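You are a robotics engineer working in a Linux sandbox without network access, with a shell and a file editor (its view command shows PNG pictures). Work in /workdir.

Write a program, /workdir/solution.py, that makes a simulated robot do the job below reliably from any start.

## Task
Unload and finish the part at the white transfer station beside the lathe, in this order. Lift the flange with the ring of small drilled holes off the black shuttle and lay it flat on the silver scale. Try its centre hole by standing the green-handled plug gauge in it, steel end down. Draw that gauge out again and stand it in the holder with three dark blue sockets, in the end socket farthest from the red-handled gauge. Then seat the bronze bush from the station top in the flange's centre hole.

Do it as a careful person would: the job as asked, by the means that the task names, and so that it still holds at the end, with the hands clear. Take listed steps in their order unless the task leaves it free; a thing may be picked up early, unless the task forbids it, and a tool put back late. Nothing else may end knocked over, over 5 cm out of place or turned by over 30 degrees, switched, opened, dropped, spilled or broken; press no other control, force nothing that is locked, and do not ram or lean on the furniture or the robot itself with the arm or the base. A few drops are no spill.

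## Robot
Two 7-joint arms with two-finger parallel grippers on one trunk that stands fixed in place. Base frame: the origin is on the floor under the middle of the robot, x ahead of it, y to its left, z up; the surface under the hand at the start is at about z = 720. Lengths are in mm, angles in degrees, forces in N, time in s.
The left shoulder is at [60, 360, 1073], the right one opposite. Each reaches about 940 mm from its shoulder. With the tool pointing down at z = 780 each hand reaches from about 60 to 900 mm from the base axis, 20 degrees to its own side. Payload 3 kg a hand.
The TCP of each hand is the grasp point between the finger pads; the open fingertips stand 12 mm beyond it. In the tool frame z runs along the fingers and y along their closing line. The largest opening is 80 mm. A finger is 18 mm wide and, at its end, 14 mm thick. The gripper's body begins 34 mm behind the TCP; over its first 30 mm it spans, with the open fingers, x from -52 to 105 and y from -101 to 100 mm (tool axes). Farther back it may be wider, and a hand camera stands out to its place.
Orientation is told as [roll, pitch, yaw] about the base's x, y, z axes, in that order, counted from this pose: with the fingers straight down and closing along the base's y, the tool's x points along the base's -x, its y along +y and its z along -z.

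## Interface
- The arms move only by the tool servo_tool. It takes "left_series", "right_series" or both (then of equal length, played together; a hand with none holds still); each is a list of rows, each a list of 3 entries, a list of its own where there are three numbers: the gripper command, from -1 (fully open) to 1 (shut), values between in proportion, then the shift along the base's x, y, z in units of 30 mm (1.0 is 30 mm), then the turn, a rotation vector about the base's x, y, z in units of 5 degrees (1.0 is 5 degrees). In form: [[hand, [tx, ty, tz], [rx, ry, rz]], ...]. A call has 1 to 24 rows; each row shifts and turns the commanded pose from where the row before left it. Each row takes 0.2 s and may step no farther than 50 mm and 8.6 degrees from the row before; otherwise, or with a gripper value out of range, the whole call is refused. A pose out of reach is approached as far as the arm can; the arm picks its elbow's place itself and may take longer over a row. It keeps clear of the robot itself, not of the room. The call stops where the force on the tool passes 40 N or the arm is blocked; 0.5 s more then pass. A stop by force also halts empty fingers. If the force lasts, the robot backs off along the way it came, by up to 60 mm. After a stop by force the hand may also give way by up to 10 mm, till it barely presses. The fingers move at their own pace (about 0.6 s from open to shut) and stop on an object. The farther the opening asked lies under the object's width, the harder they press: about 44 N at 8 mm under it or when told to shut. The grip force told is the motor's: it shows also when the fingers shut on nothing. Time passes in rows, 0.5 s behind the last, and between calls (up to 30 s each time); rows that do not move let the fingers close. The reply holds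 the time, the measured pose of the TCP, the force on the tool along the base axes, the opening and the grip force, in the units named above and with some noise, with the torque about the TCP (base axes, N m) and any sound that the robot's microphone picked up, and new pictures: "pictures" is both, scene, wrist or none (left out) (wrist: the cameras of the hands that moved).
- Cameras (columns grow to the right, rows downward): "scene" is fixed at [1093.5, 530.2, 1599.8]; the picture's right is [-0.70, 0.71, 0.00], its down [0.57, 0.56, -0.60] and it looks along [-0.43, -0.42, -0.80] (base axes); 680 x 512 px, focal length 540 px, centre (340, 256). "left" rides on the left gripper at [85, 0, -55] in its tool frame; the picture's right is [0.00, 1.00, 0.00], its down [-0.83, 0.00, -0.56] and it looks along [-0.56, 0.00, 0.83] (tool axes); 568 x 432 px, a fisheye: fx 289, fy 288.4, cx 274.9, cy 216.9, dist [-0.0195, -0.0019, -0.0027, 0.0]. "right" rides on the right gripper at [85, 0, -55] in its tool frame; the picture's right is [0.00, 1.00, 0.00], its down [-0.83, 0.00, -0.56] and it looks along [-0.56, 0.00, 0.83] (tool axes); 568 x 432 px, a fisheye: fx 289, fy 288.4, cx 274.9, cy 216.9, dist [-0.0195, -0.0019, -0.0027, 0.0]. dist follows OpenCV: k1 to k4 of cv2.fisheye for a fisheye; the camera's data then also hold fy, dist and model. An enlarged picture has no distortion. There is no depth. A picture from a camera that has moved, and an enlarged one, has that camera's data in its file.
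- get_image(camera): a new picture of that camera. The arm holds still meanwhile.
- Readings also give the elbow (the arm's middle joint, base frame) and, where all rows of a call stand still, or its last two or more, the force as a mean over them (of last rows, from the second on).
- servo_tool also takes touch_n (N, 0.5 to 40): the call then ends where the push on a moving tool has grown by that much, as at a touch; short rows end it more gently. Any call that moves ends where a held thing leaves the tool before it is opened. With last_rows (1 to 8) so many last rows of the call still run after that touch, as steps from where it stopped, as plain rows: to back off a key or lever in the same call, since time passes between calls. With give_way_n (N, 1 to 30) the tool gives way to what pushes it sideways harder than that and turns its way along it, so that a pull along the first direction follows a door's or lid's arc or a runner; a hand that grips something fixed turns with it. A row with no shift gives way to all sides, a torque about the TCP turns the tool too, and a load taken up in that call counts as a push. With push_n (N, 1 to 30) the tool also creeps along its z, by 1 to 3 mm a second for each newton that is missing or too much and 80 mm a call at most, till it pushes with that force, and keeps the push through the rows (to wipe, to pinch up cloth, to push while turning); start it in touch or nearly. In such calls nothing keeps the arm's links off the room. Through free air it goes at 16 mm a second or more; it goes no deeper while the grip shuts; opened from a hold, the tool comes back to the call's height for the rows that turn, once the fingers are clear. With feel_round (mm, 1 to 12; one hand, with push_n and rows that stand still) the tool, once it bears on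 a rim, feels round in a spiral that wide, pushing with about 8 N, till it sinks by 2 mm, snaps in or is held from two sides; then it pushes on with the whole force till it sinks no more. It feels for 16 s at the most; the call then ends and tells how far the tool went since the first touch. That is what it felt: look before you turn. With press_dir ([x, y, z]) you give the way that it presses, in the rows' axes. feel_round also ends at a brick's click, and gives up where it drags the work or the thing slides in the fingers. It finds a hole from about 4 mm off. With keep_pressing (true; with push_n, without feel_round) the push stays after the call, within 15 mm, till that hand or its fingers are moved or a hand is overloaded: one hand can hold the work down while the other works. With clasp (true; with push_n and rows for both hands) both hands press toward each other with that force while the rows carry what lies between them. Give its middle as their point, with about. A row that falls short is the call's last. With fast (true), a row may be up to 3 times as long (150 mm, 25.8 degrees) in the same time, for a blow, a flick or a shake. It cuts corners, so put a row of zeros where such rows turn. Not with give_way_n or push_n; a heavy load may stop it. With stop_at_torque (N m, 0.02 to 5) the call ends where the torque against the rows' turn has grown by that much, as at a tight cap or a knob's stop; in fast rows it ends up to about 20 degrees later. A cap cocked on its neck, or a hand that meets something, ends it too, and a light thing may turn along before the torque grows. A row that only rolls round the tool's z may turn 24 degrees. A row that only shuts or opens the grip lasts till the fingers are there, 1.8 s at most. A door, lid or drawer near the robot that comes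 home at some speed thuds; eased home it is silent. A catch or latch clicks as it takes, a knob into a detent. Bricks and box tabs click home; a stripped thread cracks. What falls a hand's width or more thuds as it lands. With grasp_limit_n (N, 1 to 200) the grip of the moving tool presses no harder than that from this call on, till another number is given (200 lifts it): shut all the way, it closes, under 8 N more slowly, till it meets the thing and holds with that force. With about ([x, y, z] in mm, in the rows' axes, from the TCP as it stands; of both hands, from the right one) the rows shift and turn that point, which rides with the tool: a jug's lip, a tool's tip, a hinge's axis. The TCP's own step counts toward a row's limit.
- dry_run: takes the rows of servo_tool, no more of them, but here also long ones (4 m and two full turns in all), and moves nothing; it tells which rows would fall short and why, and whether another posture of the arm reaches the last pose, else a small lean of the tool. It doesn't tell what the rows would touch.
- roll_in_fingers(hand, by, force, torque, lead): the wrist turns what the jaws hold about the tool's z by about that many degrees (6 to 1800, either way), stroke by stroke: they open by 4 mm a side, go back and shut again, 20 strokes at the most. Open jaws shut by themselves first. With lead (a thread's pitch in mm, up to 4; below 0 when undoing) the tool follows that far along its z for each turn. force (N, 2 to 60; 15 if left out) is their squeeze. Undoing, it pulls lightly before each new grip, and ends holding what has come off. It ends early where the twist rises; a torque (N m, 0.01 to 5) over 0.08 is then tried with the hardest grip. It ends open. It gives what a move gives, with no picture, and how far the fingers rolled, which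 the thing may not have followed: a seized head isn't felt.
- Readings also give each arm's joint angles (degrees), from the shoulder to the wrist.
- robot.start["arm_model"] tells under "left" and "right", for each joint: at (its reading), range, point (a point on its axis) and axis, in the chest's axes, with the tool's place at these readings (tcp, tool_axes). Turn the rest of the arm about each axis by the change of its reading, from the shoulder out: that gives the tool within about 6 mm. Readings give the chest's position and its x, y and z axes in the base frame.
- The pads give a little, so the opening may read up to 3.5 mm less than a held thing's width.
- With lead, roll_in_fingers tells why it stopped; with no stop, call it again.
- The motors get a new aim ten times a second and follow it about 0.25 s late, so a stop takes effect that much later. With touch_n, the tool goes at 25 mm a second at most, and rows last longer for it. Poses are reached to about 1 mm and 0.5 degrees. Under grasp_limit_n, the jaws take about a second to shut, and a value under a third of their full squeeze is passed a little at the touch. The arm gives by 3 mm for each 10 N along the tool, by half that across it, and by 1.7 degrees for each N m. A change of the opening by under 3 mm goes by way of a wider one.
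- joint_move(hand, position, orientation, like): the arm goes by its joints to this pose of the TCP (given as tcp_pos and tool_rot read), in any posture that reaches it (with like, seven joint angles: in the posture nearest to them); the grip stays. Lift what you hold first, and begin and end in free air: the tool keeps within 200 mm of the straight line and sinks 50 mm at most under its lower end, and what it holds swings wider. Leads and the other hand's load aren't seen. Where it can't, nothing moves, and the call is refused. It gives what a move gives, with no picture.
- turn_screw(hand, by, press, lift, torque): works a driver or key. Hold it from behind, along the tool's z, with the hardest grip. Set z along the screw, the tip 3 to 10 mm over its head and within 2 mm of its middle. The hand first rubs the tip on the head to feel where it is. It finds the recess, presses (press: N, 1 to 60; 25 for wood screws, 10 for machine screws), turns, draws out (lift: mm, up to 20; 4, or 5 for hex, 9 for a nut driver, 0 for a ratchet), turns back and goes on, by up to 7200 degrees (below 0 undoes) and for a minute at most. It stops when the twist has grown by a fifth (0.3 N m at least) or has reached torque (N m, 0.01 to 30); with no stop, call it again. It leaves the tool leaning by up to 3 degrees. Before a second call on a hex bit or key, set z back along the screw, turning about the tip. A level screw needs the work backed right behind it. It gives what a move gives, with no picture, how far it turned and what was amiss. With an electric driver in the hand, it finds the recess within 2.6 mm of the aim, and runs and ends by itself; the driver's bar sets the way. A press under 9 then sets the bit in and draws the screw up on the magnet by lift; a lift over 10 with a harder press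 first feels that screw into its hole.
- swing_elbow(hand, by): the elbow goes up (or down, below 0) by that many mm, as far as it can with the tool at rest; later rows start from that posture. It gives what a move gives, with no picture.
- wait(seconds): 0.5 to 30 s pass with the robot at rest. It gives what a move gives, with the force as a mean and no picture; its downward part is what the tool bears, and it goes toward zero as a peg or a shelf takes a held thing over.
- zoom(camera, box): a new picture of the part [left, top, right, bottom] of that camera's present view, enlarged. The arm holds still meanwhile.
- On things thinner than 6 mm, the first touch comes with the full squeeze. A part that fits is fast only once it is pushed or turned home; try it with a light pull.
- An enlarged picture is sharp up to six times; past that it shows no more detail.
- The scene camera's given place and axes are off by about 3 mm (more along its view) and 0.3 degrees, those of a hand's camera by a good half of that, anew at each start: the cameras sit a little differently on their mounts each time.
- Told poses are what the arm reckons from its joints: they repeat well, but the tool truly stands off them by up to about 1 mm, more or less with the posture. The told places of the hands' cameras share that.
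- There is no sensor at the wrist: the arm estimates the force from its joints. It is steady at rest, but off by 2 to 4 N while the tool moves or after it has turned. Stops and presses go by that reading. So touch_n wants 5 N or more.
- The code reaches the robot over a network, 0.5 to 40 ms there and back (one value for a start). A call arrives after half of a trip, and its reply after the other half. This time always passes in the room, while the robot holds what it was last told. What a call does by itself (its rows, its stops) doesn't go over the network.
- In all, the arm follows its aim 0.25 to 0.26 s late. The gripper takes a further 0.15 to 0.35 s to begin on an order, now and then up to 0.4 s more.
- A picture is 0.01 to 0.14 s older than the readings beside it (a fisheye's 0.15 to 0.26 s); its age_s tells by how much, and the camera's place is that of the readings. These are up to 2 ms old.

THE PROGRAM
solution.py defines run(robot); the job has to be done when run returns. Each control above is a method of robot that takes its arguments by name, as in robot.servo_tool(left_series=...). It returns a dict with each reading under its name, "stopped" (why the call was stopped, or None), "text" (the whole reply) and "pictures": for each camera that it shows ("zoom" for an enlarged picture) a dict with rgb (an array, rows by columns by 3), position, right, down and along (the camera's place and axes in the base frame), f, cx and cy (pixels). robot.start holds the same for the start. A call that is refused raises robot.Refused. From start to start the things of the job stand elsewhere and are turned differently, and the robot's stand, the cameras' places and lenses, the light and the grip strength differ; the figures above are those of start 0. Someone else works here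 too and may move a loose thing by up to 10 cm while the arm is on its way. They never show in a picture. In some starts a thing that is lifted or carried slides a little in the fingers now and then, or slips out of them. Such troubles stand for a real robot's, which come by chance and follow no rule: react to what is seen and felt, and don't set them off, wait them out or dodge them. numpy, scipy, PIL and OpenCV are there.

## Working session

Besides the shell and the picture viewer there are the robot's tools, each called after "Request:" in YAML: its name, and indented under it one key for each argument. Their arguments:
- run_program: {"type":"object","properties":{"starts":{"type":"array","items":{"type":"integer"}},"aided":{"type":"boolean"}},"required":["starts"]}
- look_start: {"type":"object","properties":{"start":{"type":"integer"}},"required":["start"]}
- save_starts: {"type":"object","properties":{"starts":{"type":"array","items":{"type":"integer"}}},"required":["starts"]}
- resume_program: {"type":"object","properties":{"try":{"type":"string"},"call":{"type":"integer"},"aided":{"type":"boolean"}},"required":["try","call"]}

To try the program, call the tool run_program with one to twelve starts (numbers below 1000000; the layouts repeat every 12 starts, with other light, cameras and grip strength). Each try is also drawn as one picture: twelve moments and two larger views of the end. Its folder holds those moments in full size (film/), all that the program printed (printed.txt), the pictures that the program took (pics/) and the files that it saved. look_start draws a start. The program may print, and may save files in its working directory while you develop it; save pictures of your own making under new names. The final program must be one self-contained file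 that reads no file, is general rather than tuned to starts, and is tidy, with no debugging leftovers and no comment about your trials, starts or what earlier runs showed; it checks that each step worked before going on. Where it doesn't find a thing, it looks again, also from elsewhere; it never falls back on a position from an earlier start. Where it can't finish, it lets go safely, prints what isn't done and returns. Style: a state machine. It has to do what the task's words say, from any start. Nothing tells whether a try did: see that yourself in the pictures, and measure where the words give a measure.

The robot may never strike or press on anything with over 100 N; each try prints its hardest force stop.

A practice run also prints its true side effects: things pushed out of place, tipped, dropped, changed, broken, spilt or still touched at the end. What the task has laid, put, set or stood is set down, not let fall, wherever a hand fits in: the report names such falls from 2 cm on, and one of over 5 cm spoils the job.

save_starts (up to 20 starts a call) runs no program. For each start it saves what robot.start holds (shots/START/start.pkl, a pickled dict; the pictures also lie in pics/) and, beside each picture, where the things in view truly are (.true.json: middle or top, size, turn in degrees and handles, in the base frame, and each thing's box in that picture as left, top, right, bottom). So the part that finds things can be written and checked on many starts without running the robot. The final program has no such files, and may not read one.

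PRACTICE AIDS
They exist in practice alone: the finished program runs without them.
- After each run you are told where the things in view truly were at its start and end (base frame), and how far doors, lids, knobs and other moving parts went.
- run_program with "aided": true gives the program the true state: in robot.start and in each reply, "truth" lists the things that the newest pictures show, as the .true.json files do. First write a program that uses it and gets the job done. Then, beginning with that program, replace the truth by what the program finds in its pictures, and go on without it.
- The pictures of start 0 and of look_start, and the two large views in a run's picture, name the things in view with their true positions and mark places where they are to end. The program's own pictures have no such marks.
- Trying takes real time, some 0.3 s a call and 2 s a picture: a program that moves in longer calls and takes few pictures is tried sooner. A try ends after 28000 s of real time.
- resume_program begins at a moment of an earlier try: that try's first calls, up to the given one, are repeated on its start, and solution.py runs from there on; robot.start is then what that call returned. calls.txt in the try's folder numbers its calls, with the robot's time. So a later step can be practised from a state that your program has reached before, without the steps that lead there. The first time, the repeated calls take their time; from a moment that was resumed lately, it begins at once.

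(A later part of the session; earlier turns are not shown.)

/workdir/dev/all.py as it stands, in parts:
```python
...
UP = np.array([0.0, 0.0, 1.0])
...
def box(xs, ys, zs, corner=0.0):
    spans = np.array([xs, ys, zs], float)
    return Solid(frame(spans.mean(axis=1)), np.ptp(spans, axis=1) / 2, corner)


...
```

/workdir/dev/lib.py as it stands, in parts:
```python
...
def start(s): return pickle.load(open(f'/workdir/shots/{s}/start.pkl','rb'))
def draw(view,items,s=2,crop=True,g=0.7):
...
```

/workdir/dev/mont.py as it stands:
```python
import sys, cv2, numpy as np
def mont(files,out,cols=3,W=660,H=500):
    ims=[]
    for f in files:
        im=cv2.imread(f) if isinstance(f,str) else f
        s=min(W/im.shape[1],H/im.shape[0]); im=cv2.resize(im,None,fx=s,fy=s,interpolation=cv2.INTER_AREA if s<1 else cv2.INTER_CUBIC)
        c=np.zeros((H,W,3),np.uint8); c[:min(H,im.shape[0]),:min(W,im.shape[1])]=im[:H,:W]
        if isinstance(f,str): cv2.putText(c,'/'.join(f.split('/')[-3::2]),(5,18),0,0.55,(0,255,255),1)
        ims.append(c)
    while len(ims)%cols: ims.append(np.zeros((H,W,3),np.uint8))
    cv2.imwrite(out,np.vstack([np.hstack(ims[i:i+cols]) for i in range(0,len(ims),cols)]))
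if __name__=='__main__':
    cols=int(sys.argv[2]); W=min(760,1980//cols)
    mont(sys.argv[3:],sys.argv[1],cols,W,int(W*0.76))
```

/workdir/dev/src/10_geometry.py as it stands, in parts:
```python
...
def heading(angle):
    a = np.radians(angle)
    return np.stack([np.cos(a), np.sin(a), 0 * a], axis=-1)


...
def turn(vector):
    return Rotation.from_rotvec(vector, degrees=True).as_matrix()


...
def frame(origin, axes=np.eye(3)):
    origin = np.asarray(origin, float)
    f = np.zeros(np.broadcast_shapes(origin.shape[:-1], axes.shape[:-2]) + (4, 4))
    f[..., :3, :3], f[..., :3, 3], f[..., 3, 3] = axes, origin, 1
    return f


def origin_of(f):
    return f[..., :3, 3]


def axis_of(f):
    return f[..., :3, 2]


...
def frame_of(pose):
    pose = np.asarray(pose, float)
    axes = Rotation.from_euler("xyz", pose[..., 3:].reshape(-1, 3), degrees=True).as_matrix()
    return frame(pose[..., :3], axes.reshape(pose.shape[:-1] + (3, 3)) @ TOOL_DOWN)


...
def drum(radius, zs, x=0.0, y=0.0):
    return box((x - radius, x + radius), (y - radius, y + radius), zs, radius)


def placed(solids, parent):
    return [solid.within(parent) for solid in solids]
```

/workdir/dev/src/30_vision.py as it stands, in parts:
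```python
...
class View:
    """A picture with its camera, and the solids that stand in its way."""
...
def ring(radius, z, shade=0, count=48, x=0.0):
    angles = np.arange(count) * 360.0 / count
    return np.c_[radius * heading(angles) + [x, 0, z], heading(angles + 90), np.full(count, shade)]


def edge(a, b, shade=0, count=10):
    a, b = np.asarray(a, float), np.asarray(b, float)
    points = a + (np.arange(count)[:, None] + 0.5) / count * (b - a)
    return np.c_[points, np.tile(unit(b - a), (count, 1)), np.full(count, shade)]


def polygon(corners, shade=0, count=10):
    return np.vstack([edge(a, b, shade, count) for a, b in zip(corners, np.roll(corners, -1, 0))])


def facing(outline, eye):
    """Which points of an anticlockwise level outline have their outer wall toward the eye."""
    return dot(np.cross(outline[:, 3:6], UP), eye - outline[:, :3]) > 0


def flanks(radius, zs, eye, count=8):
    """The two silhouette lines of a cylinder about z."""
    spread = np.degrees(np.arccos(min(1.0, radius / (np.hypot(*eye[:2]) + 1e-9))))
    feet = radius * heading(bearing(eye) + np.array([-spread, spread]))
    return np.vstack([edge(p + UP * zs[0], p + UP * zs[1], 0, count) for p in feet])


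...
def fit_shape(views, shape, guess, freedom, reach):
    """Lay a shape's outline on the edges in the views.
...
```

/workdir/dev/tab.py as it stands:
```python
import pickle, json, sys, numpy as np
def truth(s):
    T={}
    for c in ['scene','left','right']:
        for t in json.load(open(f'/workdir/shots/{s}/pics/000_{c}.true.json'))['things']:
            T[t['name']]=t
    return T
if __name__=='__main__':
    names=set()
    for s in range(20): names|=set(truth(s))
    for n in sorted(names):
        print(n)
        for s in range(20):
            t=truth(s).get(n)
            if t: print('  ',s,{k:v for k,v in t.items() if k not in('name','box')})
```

Request:
resume_program:
  try: "006_start9"
  call: 60
  aided: true

```text
start 9: the program ran to its end; ended at 97 s after 39 calls; force stops 7, the hardest at 51 N; side effects: none; picture: runs/007_start9/film.png
truly, at the start (base frame, mm): drilled flange middle [771.0, 346.0, 798.0], turned -45.0 degrees; parts scale middle [810.0, 101.0, 729.0], turned 108.0 degrees; green plug gauge middle [356.0, 100.0, 777.0], turned 7.0 degrees; drilled flange bore top [774.0, 343.0, 783.0], turned 11.0 degrees; left gauge socket top [468.0, -29.0, 728.0], turned -45.0 degrees; bronze bush middle [603.0, -47.0, 734.0], turned -150.0 degrees; red plug gauge middle [550.0, -112.0, 785.0], turned -45.0 degrees; shuttle middle [771.0, 347.0, 757.0], slid to 0.0 (shut 0.0, open 340.0); gauge holder middle [509.0, -70.0, 736.0], turned -45.0 degrees; socket middle [296.0, 115.0, 734.0], turned -45.0 degrees
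truly, at the end (base frame, mm): drilled flange middle [811.0, 102.0, 754.0], turned -46.0 degrees; parts scale middle [810.0, 101.0, 729.0], turned 108.0 degrees; green plug gauge middle [467.0, -29.0, 785.0], turned 0.0 degrees; drilled flange bore top [811.0, 102.0, 738.0], turned 9.0 degrees; left gauge socket top [468.0, -29.0, 728.0], turned -45.0 degrees; bronze bush middle [603.0, -47.0, 734.0], turned -150.0 degrees; red plug gauge middle [550.0, -112.0, 785.0], turned -45.0 degrees; gauge holder middle [509.0, -70.0, 736.0], turned -45.0 degrees; parts scale tare button middle [874.0, 181.0, 739.0], slid to -0.0 (shut 0.0, open 2.0); socket middle [296.0, 115.0, 734.0], turned -45.0 degrees; shuttle valve middle [367.0, -72.0, 560.0], turned to -40.0 degrees (shut -40.0, open 40.0); shuttle middle [771.0, 347.0, 757.0], slid to 0.0 (shut 0.0, open 340.0)
truly, parts that move: shuttle slides from 0 (shut) to 340 (open) mm: 0 at the start, 0 to 0 on the way, 0 at the end; parts scale tare button slides from 0 (shut) to 2 (open) mm: -0 at the start, -0 to -0 on the way, -0 at the end; station air cock turns from 0 (shut) to 90 (open) degrees: 90 at the start, 90 to 90 on the way, 90 at the end; shuttle valve turns from -40 (shut) to 40 (open) degrees: -40 at the start, -40 to -40 on the way, -40 at the end
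t 40 N (the readings
refused -71 is not a number from 0 to 432
    [([811.0, 102.0, 754.0], 0, -46.0), ([603.0, -47.0, 734.0], 0, -150.0)]
left move [813. 102. 800.] -> [627.3, -36.6, 867.5] [3.3, 0.4, -135.0] F [0.0, 1.4, -2.4] M [-0.07, -0.01, -0.24] w 0.0 stopped in row 3 (left hand): the force on the tool passed its limit at 40 N (the readings
refused -55 is not a number from 0 to 432
    [([811.0, 102.0, 754.0], 0, -46.0), ([603.0, -47.0, 734.0], 0, -150.0)]
left move [813. 102. 777.] -> [631.0, -33.7, 867.2] [3.5, 0.5, -136.1] F [0.8, 0.2, 1.0] M [-0.01, 0.28, 0.28] w 0.0 stopped in row 5 (left hand): the force on the tool changed by as much as was asked; the c
refused -53 is not a number from 0 to 432
    [([811.0, 102.0, 754.0], 0, -46.0), ([603.0, -47.0, 734.0], 0, -150.0)]
clock: 93.9
left_tcp_pos: [630.5, -33.3, 865.8]
left_tool_rot: [4.4, 0.6, -135.9]
left_contact_force: [-0.9, 1.3, 1.6]
left_mean force: [0.17, 1.65, 7.09]
left_moment: [-0.2, -0.19, 0.15]
left_width: 0.0
left_gripper_force: 0.1
left_joint angles: [16.5, 39.4, 20.6, 96.6, -18.4, 42.9, -90.5]
left_elbow: [300.9, 257.9, 1268.0]
right_tcp_pos: [421.2, -479.8, 1080.3]
right_tool_rot: [0.0, 0.1, 0.0]
right_contact_force: [-0.5, -1.6, 1.4]
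right_mean force: [0.46, -2.09, 1.33]
right_moment: [0.28, -0.3, 0.27]
right_width: 80.0
right_gripper_force: 0.1
right_joint angles: [-1.8, -31.2, -15.2, 146.9, -8.7, 63.7, -10.9]
right_elbow: [-35.8, -379.0, 1384.8]
left joints allow a turn about the tool's z of: [130.0, -250.0]
the left tool went since the first touch: [-0.9, 0.9, -1.1]
chest position: [0.0, 0.1, 1073.1]
chest axes: [[1.0, 0.0, 0.0], [0.0, 1.0, 0.0], [0.0, 0.0, 1.0]]
stops so far: 6, the hardest at 51 N
stopped in row 3 (left hand): the force on the tool passed its limit at 40 N (the readings are from after the stop); the commanded pose is now the measured one
refused -43 is not a number from 0 to 432
    [([811.0, 102.0, 754.0], 0, -46.0), ([603.0, -47.0, 734.0], 0, -150.0)]
left grip -0.3 52.5 0.0 [0.5, -0.6, -0.5] [0.06, 0.14, 0.26] None
refused -42 is not a number from 0 to 432
    [([811.0, 102.0, 754.0], 0, -46.0), ([603.0, -47.0, 734.0], 0, -150.0)]
left move [811. 102. 805.] -> [636.5, -29.6, 865.8] [4.6, 0.4, -137.1] F [0.3, -0.8, -0.5] M [-0.03, 0.04, 0.03] w 52.5 stopped in row 3 (left hand): the force on the tool passed its limit at 40 N (the readings
refused -40 is not a number from 0 to 432
    [([811.0, 102.0, 754.0], 0, -46.0), ([603.0, -47.0, 734.0], 0, -150.0)]
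```

```bash
cd /workdir; head -20 runs/007_start9/printed.txt | cut -c1-250; ls runs/007_start9/pics/*.png;  python3 dev/mont.py dev/m0.png 3 $(ls runs/007_start9/pics/*.png | tail -n +4| head -9)
```

```text
left move [603. -47. 971.] -> [602.8, -47.4, 971.7] [-0.2, 10.1, 155.2] F [-0.1, 0.0, -1.9] M [0.19, 0.06, 0.0] w 56.0 
left move [603. -47. 971.] -> [603.0, -47.5, 971.2] [-0.2, 0.0, -128.0] F [0.0, 0.6, -2.2] M [0.07, 0.18, -0.07] w 56.0 
left move [603. -47. 791.] -> [608.4, -52.9, 860.6] [9.1, -0.7, -128.4] F [-0.1, -3.5, -1.7] M [0.15, -0.11, -0.06] w 56.0 stopped in row 15 (left hand): the force on the tool passed its limit at 51 N (the reading
    [([811.0, 102.0, 754.0], 0, -46.0), ([603.0, -47.0, 734.0], 0, -150.0)]
left move [603. -47. 751.] -> [612.5, -56.0, 853.4] [13.1, -1.3, -128.4] F [1.0, 1.0, -1.6] M [0.03, 0.09, -0.04] w 56.0 stopped in row 8 (left hand): the force on the tool passed its limit at 48 N (the readings
left grip 1 0.0 17.1 [0.2, 2.5, 0.6] [-0.23, -0.13, -0.03] None
    [([811.0, 102.0, 754.0], 0, -46.0), ([603.0, -47.0, 734.0], 0, -150.0)]
left move [603. -47. 851.] -> [607.0, -49.9, 867.9] [2.6, -0.3, -128.2] F [-0.4, 1.1, 21.5] M [-1.54, -1.48, -0.2] w 0.0 
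left move [811. 102. 881.] -> [615.4, -42.4, 867.2] [3.3, 0.3, -133.1] F [0.7, 0.3, -3.6] M [0.18, -0.05, -0.21] w 14.1 stopped in row 3 (left hand): the force on the tool passed its limit at 40 N (the readings
left move [811. 102. 825.] -> [620.4, -40.2, 867.7] [2.9, 0.1, -133.7] F [-1.2, 2.5, -0.5] M [-0.29, -0.19, -0.25] w 0.0 stopped in row 2 (left hand): the force on the tool passed its limit at 40 N (the readings
refused -71 is not a number from 0 to 432
    [([811.0, 102.0, 754.0], 0, -46.0), ([603.0, -47.0, 734.0], 0, -150.0)]
left move [813. 102. 800.] -> [627.3, -36.6, 867.5] [3.3, 0.4, -135.0] F [0.0, 1.4, -2.4] M [-0.07, -0.01, -0.24] w 0.0 stopped in row 3 (left hand): the force on the tool passed its limit at 40 N (the readings
refused -55 is not a number from 0 to 432
    [([811.0, 102.0, 754.0], 0, -46.0), ([603.0, -47.0, 734.0], 0, -150.0)]
left move [813. 102. 777.] -> [631.0, -33.7, 867.2] [3.5, 0.5, -136.1] F [0.8, 0.2, 1.0] M [-0.01, 0.28, 0.28] w 0.0 stopped in row 5 (left hand): the force on the tool changed by as much as was asked; the c
refused -53 is not a number from 0 to 432
    [([811.0, 102.0, 754.0], 0, -46.0), ([603.0, -47.0, 734.0], 0, -150.0)]
clock: 93.9
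left_tcp_pos: [630.5, -33.3, 865.8]
runs/007_start9/pics/071_scene.png
runs/007_start9/pics/073_scene.png
runs/007_start9/pics/078_left.png
runs/007_start9/pics/079_zoom.png
runs/007_start9/pics/080_zoom.png
runs/007_start9/pics/083_left.png
runs/007_start9/pics/084_zoom.png
runs/007_start9/pics/085_zoom.png
runs/007_start9/pics/090_left.png
runs/007_start9/pics/091_zoom.png
runs/007_start9/pics/093_left.png
runs/007_start9/pics/094_zoom.png
runs/007_start9/pics/096_left.png
runs/007_start9/pics/097_zoom.png
runs/007_start9/pics/100_left.png
runs/007_start9/pics/101_zoom.png
runs/007_start9/pics/103_left.png
runs/007_start9/pics/104_zoom.png
runs/007_start9/pics/106_left.png
runs/007_start9/pics/107_zoom.png
```

View /workdir/dev/m0.png

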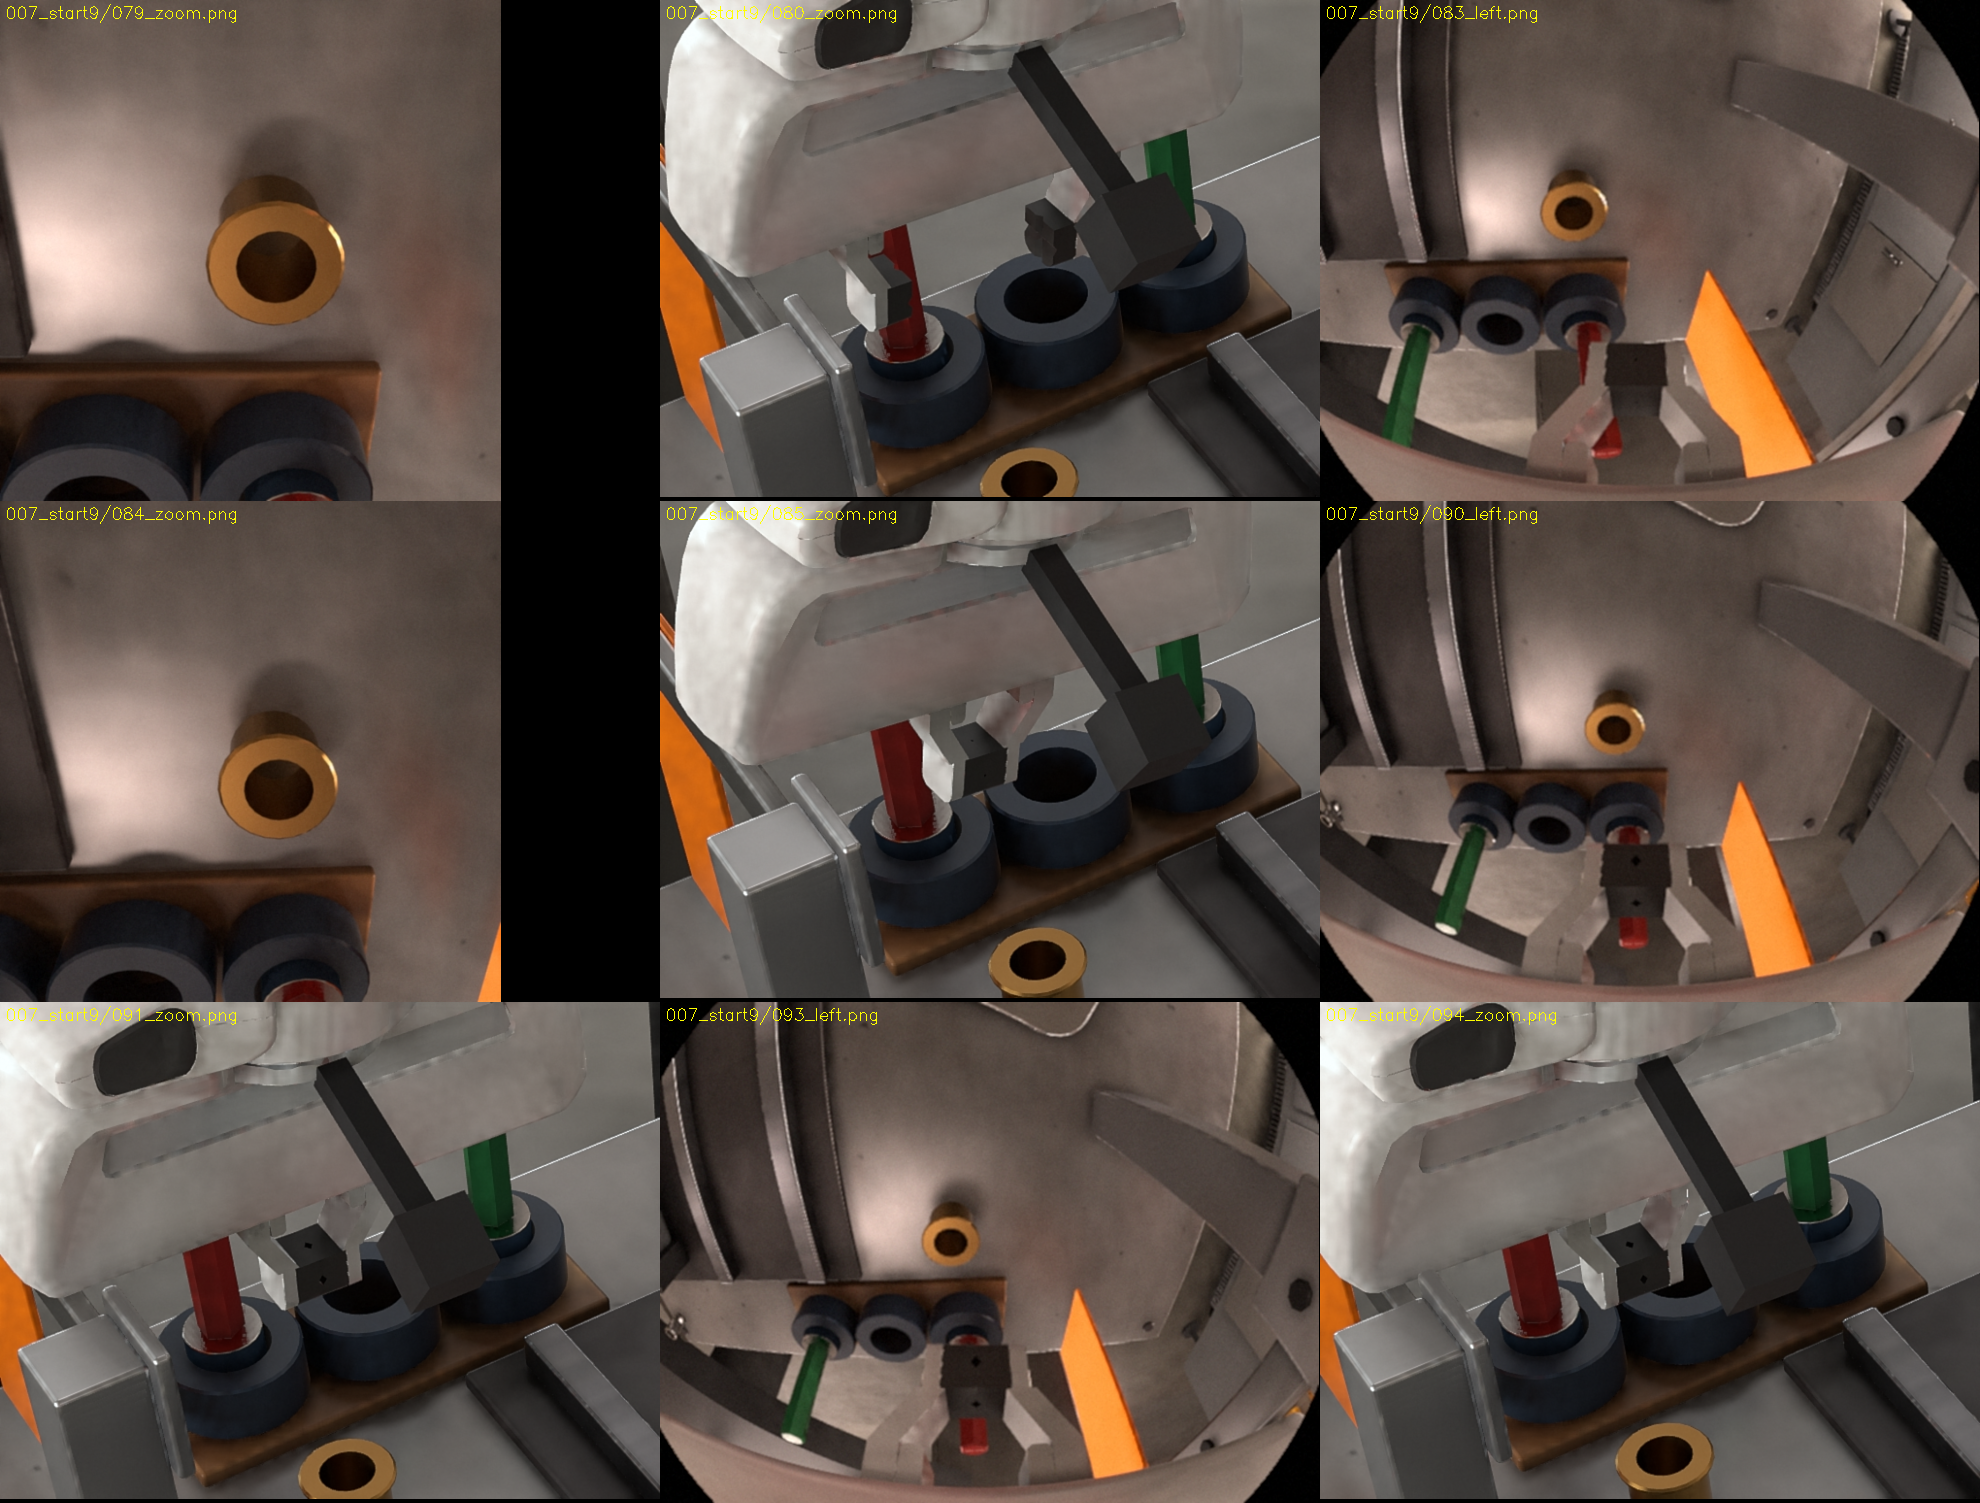

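```bash
cd /workdir; python3 dev/mont.py dev/m0.png 3 runs/006_start9/pics/0{28,32,35,42,43,60}_zoom.png; python3 - <<'E'
import sys; sys.path.insert(0,'/workdir/dev')
from lib import *
for k,v in truth(9).items(): print(v)
for s in range(12):
    d=start(s); print(s,d['left_tcp_pos'],d['right_tcp_pos'],truth(s)['parts scale']['yaw'],truth(s)['gauge holder']['yaw'], [t['centre'] for n,t in truth(s).items() if 'tare' in n])
print(set(n for s in range(20) for n in truth(s)))
E
```

```text
{'name': 'drilled flange', 'centre': [771.0, 346.0, 798.0], 'size': [180.0, 180.0, 32.0], 'yaw': -45.0, 'tilt': 15, 'foot_top_z': [760.0, 836.0], 'box': [487, 166, 540, 263]}
{'name': 'parts scale', 'centre': [810.0, 101.0, 729.0], 'size': [170.0, 220.0, 18.0], 'yaw': 108.0, 'tilt': 0, 'foot_top_z': [720.0, 738.0], 'box': [335, 141, 434, 267]}
{'name': 'green plug gauge', 'centre': [356.0, 100.0, 777.0], 'size': [30.0, 30.0, 115.0], 'yaw': 7.0, 'tilt': 0, 'foot_top_z': [720.0, 835.0], 'box': [388, -85, 487, -15]}
{'name': 'drilled flange bore', 'top': [774.0, 343.0, 783.0], 'size': [30.0, 30.0], 'yaw': 11.0}
{'name': 'left gauge socket', 'top': [468.0, -29.0, 728.0], 'size': [33.0, 33.0], 'yaw': -45.0}
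{'name': 'bronze bush', 'centre': [603.0, -47.0, 734.0], 'size': [36.0, 36.0, 28.0], 'yaw': -150.0, 'tilt': 0, 'foot_top_z': [720.0, 748.0], 'box': [305, 75, 333, 102]}
{'name': 'red plug gauge', 'centre': [550.0, -112.0, 785.0], 'size': [30.0, 30.0, 115.0], 'yaw': -45.0, 'tilt': 0, 'foot_top_z': [728.0, 843.0], 'box': [257, 38, 282, 61]}
{'name': 'shuttle', 'centre': [771.0, 347.0, 757.0], 'moves': 'slides', 'axis': [-0.71, -0.71, 0.0], 'now': 0.0, 'shut_open': [0.0, 340.0], 'box': [460, 149, 549, 245]}
{'name': 'gauge holder', 'centre': [509.0, -70.0, 736.0], 'size': [180.0, 70.0, 33.0], 'yaw': -45.0, 'tilt': 0, 'foot_top_z': [720.0, 753.0], 'box': [235, -35, 380, 87]}
{'name': 'socket', 'centre': [296.0, 115.0, 734.0], 'size': [19.0, 18.0, 28.0], 'yaw': -45.0, 'tilt': 0, 'foot_top_z': [720.0, 748.0], 'box': [417, -76, 431, -69]}
0 [481.7, 281.1, 1105.2] [582.5, -114.4, 1075.2] -105.0 -45.0 []
1 [471.1, 243.2, 1098.7] [505.5, -151.9, 1105.0] -16.0 -90.0 []
2 [538.5, 229.5, 1079.0] [487.4, -199.5, 1089.5] -5.0 -90.0 []
3 [327.4, 683.4, 1039.1] [515.7, -181.2, 1028.0] 8.0 -45.0 []
4 [538.1, -101.9, 998.3] [422.5, -468.1, 1044.9] 62.0 -90.0 [[730.0, -543.0, 739.0]]
5 [483.0, -44.2, 1008.0] [449.3, -517.0, 1089.5] -121.0 -90.0 [[688.0, -549.0, 739.0]]
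6 [588.1, 377.9, 1095.8] [588.0, -136.0, 1052.7] 126.0 -45.0 []
7 [511.1, 352.2, 1021.7] [657.2, -116.7, 1083.5] 129.0 -45.0 []
8 [588.9, 349.8, 1066.9] [488.8, -178.1, 1019.8] 156.0 -90.0 [[741.0, -9.0, 739.0]]
9 [531.1, 317.0, 1038.8] [630.3, -105.5, 1081.3] 108.0 -45.0 []Traceback (most recent call last):
  File "<stdin>", line 5, in <module>
KeyError: 'gauge holder'
```

View /workdir/dev/m0.png

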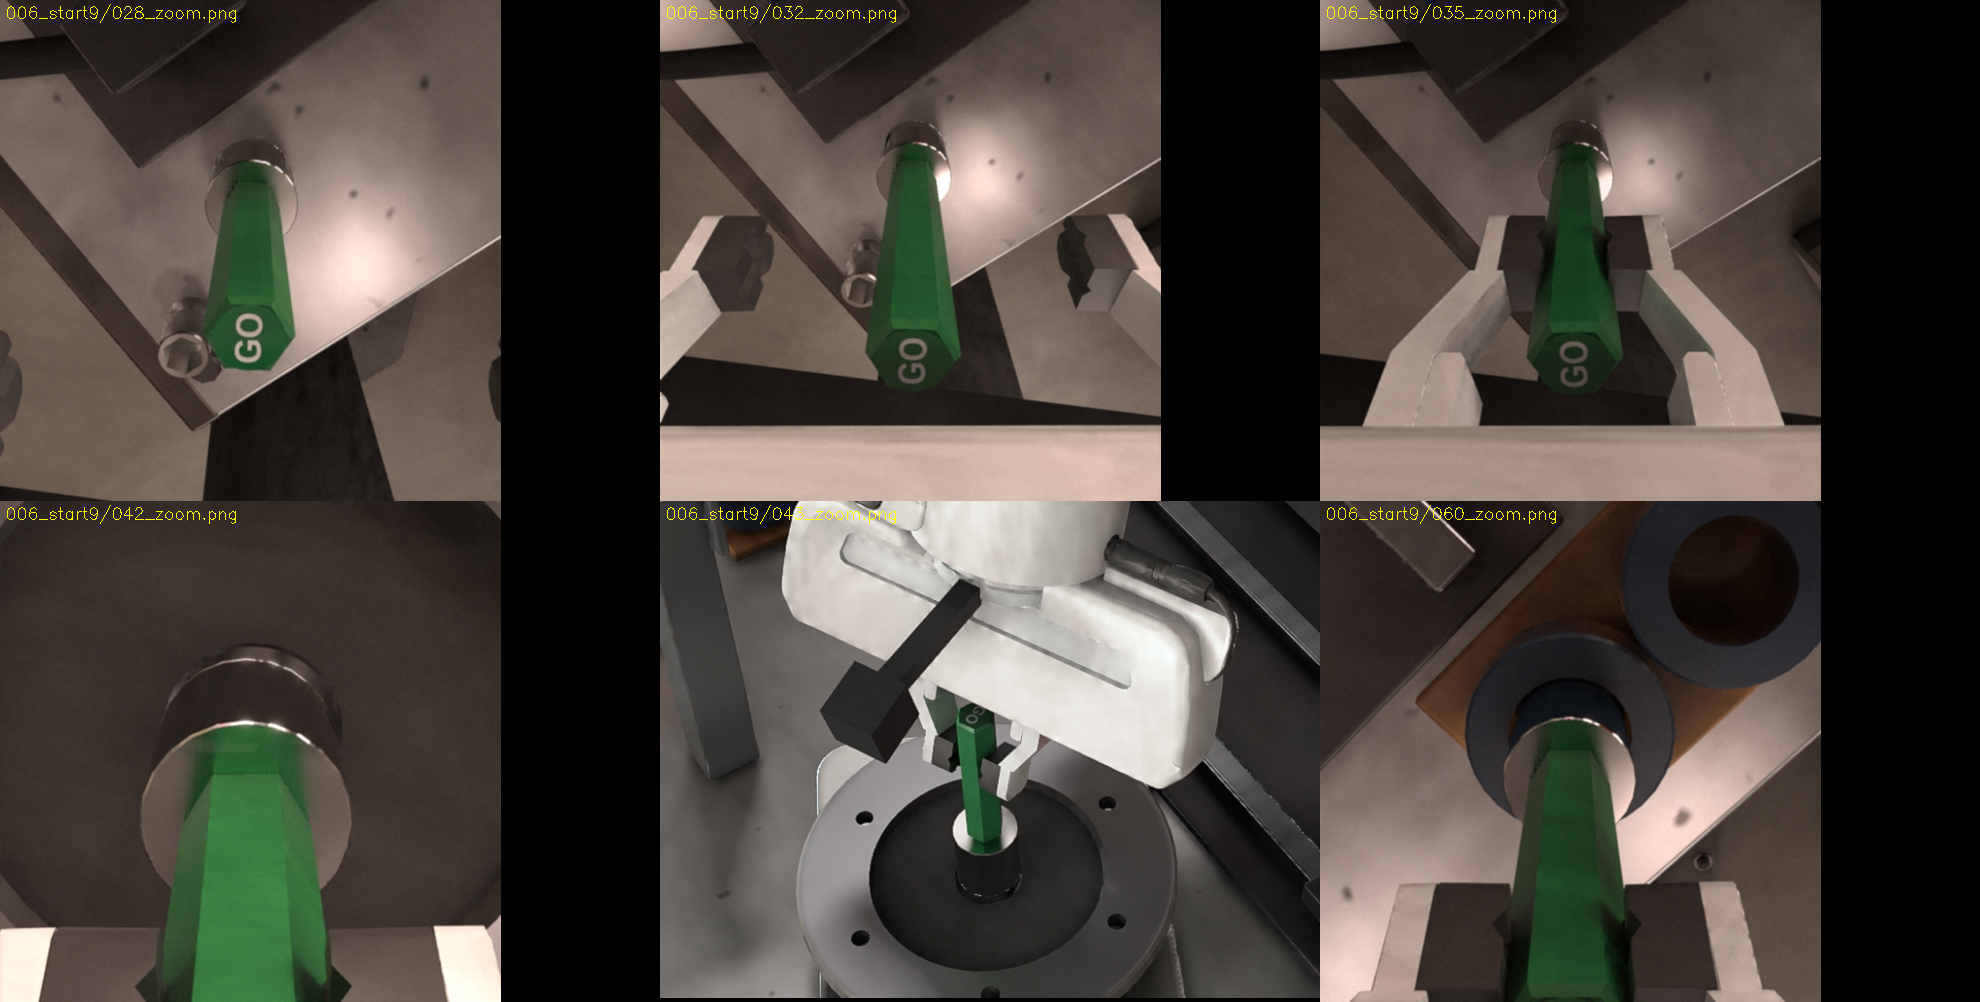

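```bash
cd /workdir/dev; git init -q . 2>/dev/null; mv src/30_vision.py src/20_vision.py
cat > src/30_models.py <<'E'
# ---------------------------------------------------------------- what things look like

# A shape gives its outline for an eye, the solids that hide parts of that outline, the colour
# channels that show it best, and how far (mm) a true edge may lie off the outline.
Shape = namedtuple("Shape", "outline core channels slack")

GREY = np.array([[0.33], [0.33], [0.33]])
GREEN = np.array([[-0.9, 0.2], [1.2, 0.2], [-0.3, 0.2]])
RED = np.array([[0.9, 0.2], [-0.5, 0.2], [-0.5, 0.2]])
BRONZE = np.array([[0.55, 0.15], [0.35, 0.15], [-1.0, 0.15]])
BLUE = np.array([[-0.7, 0.33], [0.0, 0.33], [1.2, 0.33]])

# A thing's own frame has its origin in the middle of its foot, and z up.
FLANGE_RADIUS, RECESS_RADIUS, HUB_RADIUS, BORE_RADIUS = 90.0, 55.0, 32.0, 15.0
FLANGE_TOP, BORE_MOUTH, HUB_TOP = 32.0, 26.0, 22.0
GAUGE_TOP, PLUG_TOP, PLUG_RADIUS, HANDLE_RADIUS = 115.0, 32.0, 14.8, 8.0
BUSH_TOP, COLLAR_SEAT, COLLAR_RADIUS, SLEEVE_RADIUS, LINING_RADIUS = 28.0, 25.0, 18.0, 14.8, 10.5
SCALE_HALF, SCALE_TOP, TARE_KEY = (85.0, 110.0), 18.0, (56.0, -86.0)
SOCKET_PITCH, SOCKET_TOP, SOCKET_FLOOR, SOCKET_OUTER, SOCKET_INNER = 58.0, 33.0, 8.0, 27.5, 16.25
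STATION_TOP = 720.0
STATION_X, STATION_Y = (-542.0, 225.0), (-380.0, 197.0)
SHUTTLE_LOAD = 88.0


def near_arc(radius, z, eye, shade=0):
    outline = ring(radius, z, shade)
    return outline[facing(outline, eye)]


def flange_outline(eye):
    return np.vstack([ring(FLANGE_RADIUS, FLANGE_TOP), near_arc(FLANGE_RADIUS, HUB_TOP, eye),
                      ring(RECESS_RADIUS, FLANGE_TOP, -1, 72), ring(BORE_RADIUS, BORE_MOUTH, 0, 24)])


def gauge_outline(eye):
    corners = HANDLE_RADIUS * heading(30.0 + 60.0 * np.arange(6))
    lit = facing(polygon(corners, count=1), eye)
    lines = [edge(corners[k] + UP * PLUG_TOP, corners[k] + UP * GAUGE_TOP, -1 if lit[k] else 1, 20)
             for k in range(6) if lit[k] != lit[k - 1]]
    cap = polygon(corners + UP * GAUGE_TOP, count=5)
    return np.vstack([*lines, cap[facing(cap, eye) != (eye[2] > GAUGE_TOP)],
                      ring(PLUG_RADIUS, PLUG_TOP, 0, 36), near_arc(PLUG_RADIUS, 2.0, eye),
                      flanks(PLUG_RADIUS, (2.0, PLUG_TOP), eye, 5)])


def bush_outline(eye):
    if eye[2] > BUSH_TOP / 2:
        rings = [ring(COLLAR_RADIUS, BUSH_TOP), ring(LINING_RADIUS, BUSH_TOP, 0, 36),
                 near_arc(SLEEVE_RADIUS, 1.5, eye)]
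    else:
        rings = [ring(COLLAR_RADIUS, COLLAR_SEAT), ring(LINING_RADIUS, 0.0, 0, 36), ring(SLEEVE_RADIUS, 1.5)]
    return np.vstack([*rings, flanks(SLEEVE_RADIUS, (1.5, COLLAR_SEAT), eye)])


def scale_outline(eye):
    corners = np.array([[1, 1, 1], [-1, 1, 1], [-1, -1, 1], [1, -1, 1]]) * [*SCALE_HALF, SCALE_TOP]
    outline = polygon(corners, count=20)
    return outline[np.any(np.abs(outline[:, :2]) < np.subtract(SCALE_HALF, 18.0), axis=1)]


def holder_outline(eye):
    return np.vstack([ring(radius, SOCKET_TOP, shade, 32, x) for x in SOCKET_PITCH * np.arange(-1, 2)
                      for radius, shade in ((SOCKET_OUTER, 0), (SOCKET_INNER, -1))])


def finger_outline(eye):
    return np.vstack([line for side in (-1, 1) for line in (
        edge((9, side * 48.8, -5), (9, side * 48.8, 9), -side, 14),
        edge((-8, side * 47.3, -6.2), (8, side * 47.3, -6.2), -side, 10),
        edge((9, side * 44, 9.8), (9, side * 52, 9.8), 0, 8))])


FLANGE = Shape(flange_outline, [], GREY, 0.8)
GAUGE_CORE = [drum(6.3, (PLUG_TOP, GAUGE_TOP - 1)), drum(PLUG_RADIUS - 1, (3, PLUG_TOP - 1))]
GREEN_GAUGE = Shape(gauge_outline, GAUGE_CORE, GREEN, 0.6)
RED_GAUGE = Shape(gauge_outline, GAUGE_CORE, RED, 0.9)
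BUSH = Shape(bush_outline, [drum(17.5, (25.5, 27.5)), drum(14.0, (2.5, 26))], BRONZE, 0.5)
SCALE = Shape(scale_outline, [], GREY, 1.8)
HOLDER = Shape(holder_outline, [], BLUE, 0.8)
OPEN_FINGERS = Shape(finger_outline, [], GREY, 0.3)


E
cat >> lib.py <<'E'

def calib(c,T):
    v=View(c,c['position'])
    f=max((fit_shape([v],OPEN_FINGERS,T@frame([k*0.83,y,-k*0.56]),[3,3,3,0,0,0],4) for k in(-3,0,3) for y in(-1.5,1.5)),key=lambda f:f.score)
    return (origin_of(T)-origin_of(f.frame))@T[:3,:3],f
def tool(rd,h): return frame_of(list(rd[h+'_tcp_pos'])+list(rd[h+'_tool_rot']))
def tframe(t):
    R=turn(UP*t['yaw'])
    if t['tilt']>10 and 'flange' in t['name']: R=R@turn([0,-15.2,0])
    return frame(t['centre'],R)@frame([0,0,-t['size'][2]/2])
def runviews(run,s):
    d=start(s); off={h:calib(d['pictures'][h],tool(d,h))[0] for h in('left','right')}
    out=[]
    for _,cam,c,rd,tr in pickle.load(open(f'/workdir/runs/{run}/log.pkl','rb')):
        h=[h for h in off if np.linalg.norm(c['position']-np.array(rd[h+'_tcp_pos']))<130]
        T=tool(rd,h[0]) if h else None
        v=View(c,c['position']+(T[:3,:3]@off[h[0]] if h else 0))
        if h:
            w=rd[h[0]+'_width']/2
            v.blockers=placed([box((-32,32),(-110,110),(-100,-34))]+[b for s_ in(-1,1) for b in (box((-10,10),sorted((s_*(w+0.5),s_*(w+16))),(-8,12)),box((-11,11),sorted((s_*(w+7),s_*(w+30))),(-35,-6)))],T)
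        v.T=T; v.cam=cam; v.truth={t['name']:t for t in tr or []}
        out.append(v)
    return out
E
cat > t9.py <<'E'
from lib import *
D=[]
for s in range(20):
    d=start(s)
    for h in ['left','right']:
        o,f=calib(d['pictures'][h],tool(d,h)); D.append(o); print(s,h,o,round(f.score,2),end=' | ')
    print()
print(np.mean(D,0),np.std(D,0))
V=runviews('006_start9',9)
ims=[]
T={}
for i,v in enumerate(V):
    T.update(v.truth)
    if 'green plug gauge' in v.truth and v.T is not None:
        g=tframe(v.truth['green plug gauge'])
        f=fit_shape([v],GREEN_GAUGE,g,[3,3,3,3,3,10],3)
        print(i,v.cam,origin_of(f.frame)-origin_of(g),axis_of(f.frame)*57.3,round(f.score,2),f.count)
        if v.cam=='zoom': ims.append(draw(v,[(GREEN_GAUGE,f.frame)],3))
mont(ims,'a.png',6,330,800)
E
python3 t9.py
```

```text
0 left [ 2.85  1.45 -1.81] 0.88 | 0 right [-1.44  2.26  0.34] 0.83 | 
1 left [-1.52  1.3   1.61] 0.9 | 1 right [-0.62  0.85 -0.54] 0.88 | 
2 left [ 1.67  0.4  -2.53] 0.91 | 2 right [-0.61 -0.41 -1.38] 0.97 | 
3 left [-1.56  0.1  -0.5 ] 0.98 | 3 right [-1.95 -2.36 -1.4 ] 0.86 | 
4 left [ 0.11  0.08 -0.72] 0.94 | 4 right [-1.81 -0.99  0.77] 0.91 | 
5 left [ 1.7   0.42 -3.17] 1.0 | 5 right [-0.22  1.54 -1.8 ] 0.87 | 
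6 left [-1.61 -1.7  -0.59] 0.98 | 6 right [-1.72 -0.65 -0.52] 0.89 | 
7 left [-1.19 -0.41 -0.32] 0.95 | 7 right [-0.78  0.07  0.67] 0.9 | 
8 left [ 0.05  0.61 -1.38] 0.94 | 8 right [1.31 0.27 0.66] 0.94 | 
9 left [-3.14  1.18  1.53] 0.87 | 9 right [-1.69  0.91  0.7 ] 0.94 | 
10 left [ 1.65 -1.19 -0.5 ] 0.94 | 10 right [-0.23  1.44  2.7 ] 0.83 | 
11 left [ 0.59  0.35 -0.81] 0.9 | 11 right [ 0.47  0.55 -0.92] 0.98 | 
12 left [-0.74  0.31 -0.39] 0.93 | 12 right [ 0.37  0.58 -0.47] 0.88 | 
13 left [ 1.42 -1.69 -2.29] 0.94 | 13 right [-1.87 -0.47 -1.14] 0.88 | 
14 left [-2.2   1.83  0.52] 0.99 | 14 right [-0.58  1.25  1.25] 0.98 | 
15 left [-1.44 -1.92 -1.36] 0.91 | 15 right [-3.46 -1.98  3.92] 0.86 | 
16 left [-1.54 -1.25 -1.66] 0.97 | 16 right [-1.48 -2.42 -1.13] 0.83 | 
17 left [ 0.14 -1.88 -0.09] 0.98 | 17 right [ 2.03  0.23 -2.95] 0.91 | 
18 left [ 0.46  0.69 -1.2 ] 0.88 | 18 right [-0.83  0.87  0.12] 0.83 | 
19 left [ 1.75  0.84 -1.7 ] 0.93 | 19 right [ 0.65  1.11 -2.85] 0.84 | 
[-0.43  0.05 -0.53] [1.46 1.22 1.47]
0 left [0. 0. 0.] [ 0.   0.  57.3] 0.0 0
1 left [0. 0. 0.] [ 0.   0.  57.3] 0.0 0
2 left [0. 0. 0.] [ 0.   0.  57.3] 0.0 0
3 left [-3.31 -0.32 -0.68] [ 0.23 -0.84 57.29] 0.69 115
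4 left [ 0.34 -0.75  8.64] [ 2.22  0.59 57.25] 0.73 114
5 zoom [-0.98 -0.28  1.94] [ 0.63  0.38 57.3 ] 0.66 115
6 left [-0.79 -0.63  4.73] [ 3.4   0.28 57.2 ] 0.77 103
7 zoom [-0.59 -0.73  4.67] [ 3.21  0.33 57.21] 0.81 102
8 left [-0.6  -0.8   3.86] [ 2.94  0.66 57.22] 0.74 96
9 zoom [-1.   -0.89  1.03] [ 1.14  0.62 57.29] 0.63 97
10 left [-0.54 -1.13  4.91] [ 2.82  0.56 57.23] 0.7 95
11 left [-1.28 -1.05 -2.69] [-1.07  1.11 57.28] 0.54 96
12 zoom [-1.83 -1.21  0.94] [-0.43  0.65 57.29] 0.72 78
14 left [-2.49 -0.04  2.64] [ 2.63 -0.76 57.23] 0.57 95
15 left [-2.42 -0.69  3.27] [ 2.58 -0.48 57.24] 0.48 113
16 zoom [-2.05  0.26 -1.  ] [ 0.31 -0.14 57.3 ] 0.39 115
18 left [-1.87 -0.4   3.4 ] [ 1.72 -0.56 57.27] 0.57 107
19 left [ 0.11 -0.81  4.57] [ 1.75  0.01 57.27] 0.71 107
20 left [0.05 0.4  2.43] [ 0.67 -0.43 57.29] 0.56 109
21 zoom [ 0.07 -1.34  1.72] [-2.59  1.48 57.22] 0.71 91
22 left [-1.15 -0.32  6.59] [ 3.34 -0.37 57.2 ] 0.67 113
23 left [-0.92 -1.08  5.96] [ 0.6   0.45 57.3 ] 0.67 115
24 left [-0.49 -0.45  0.3 ] [-0.83  1.02 57.28] 0.72 108
25 zoom [0. 0. 0.] [ 0.   0.  57.3] 0.0 0
```

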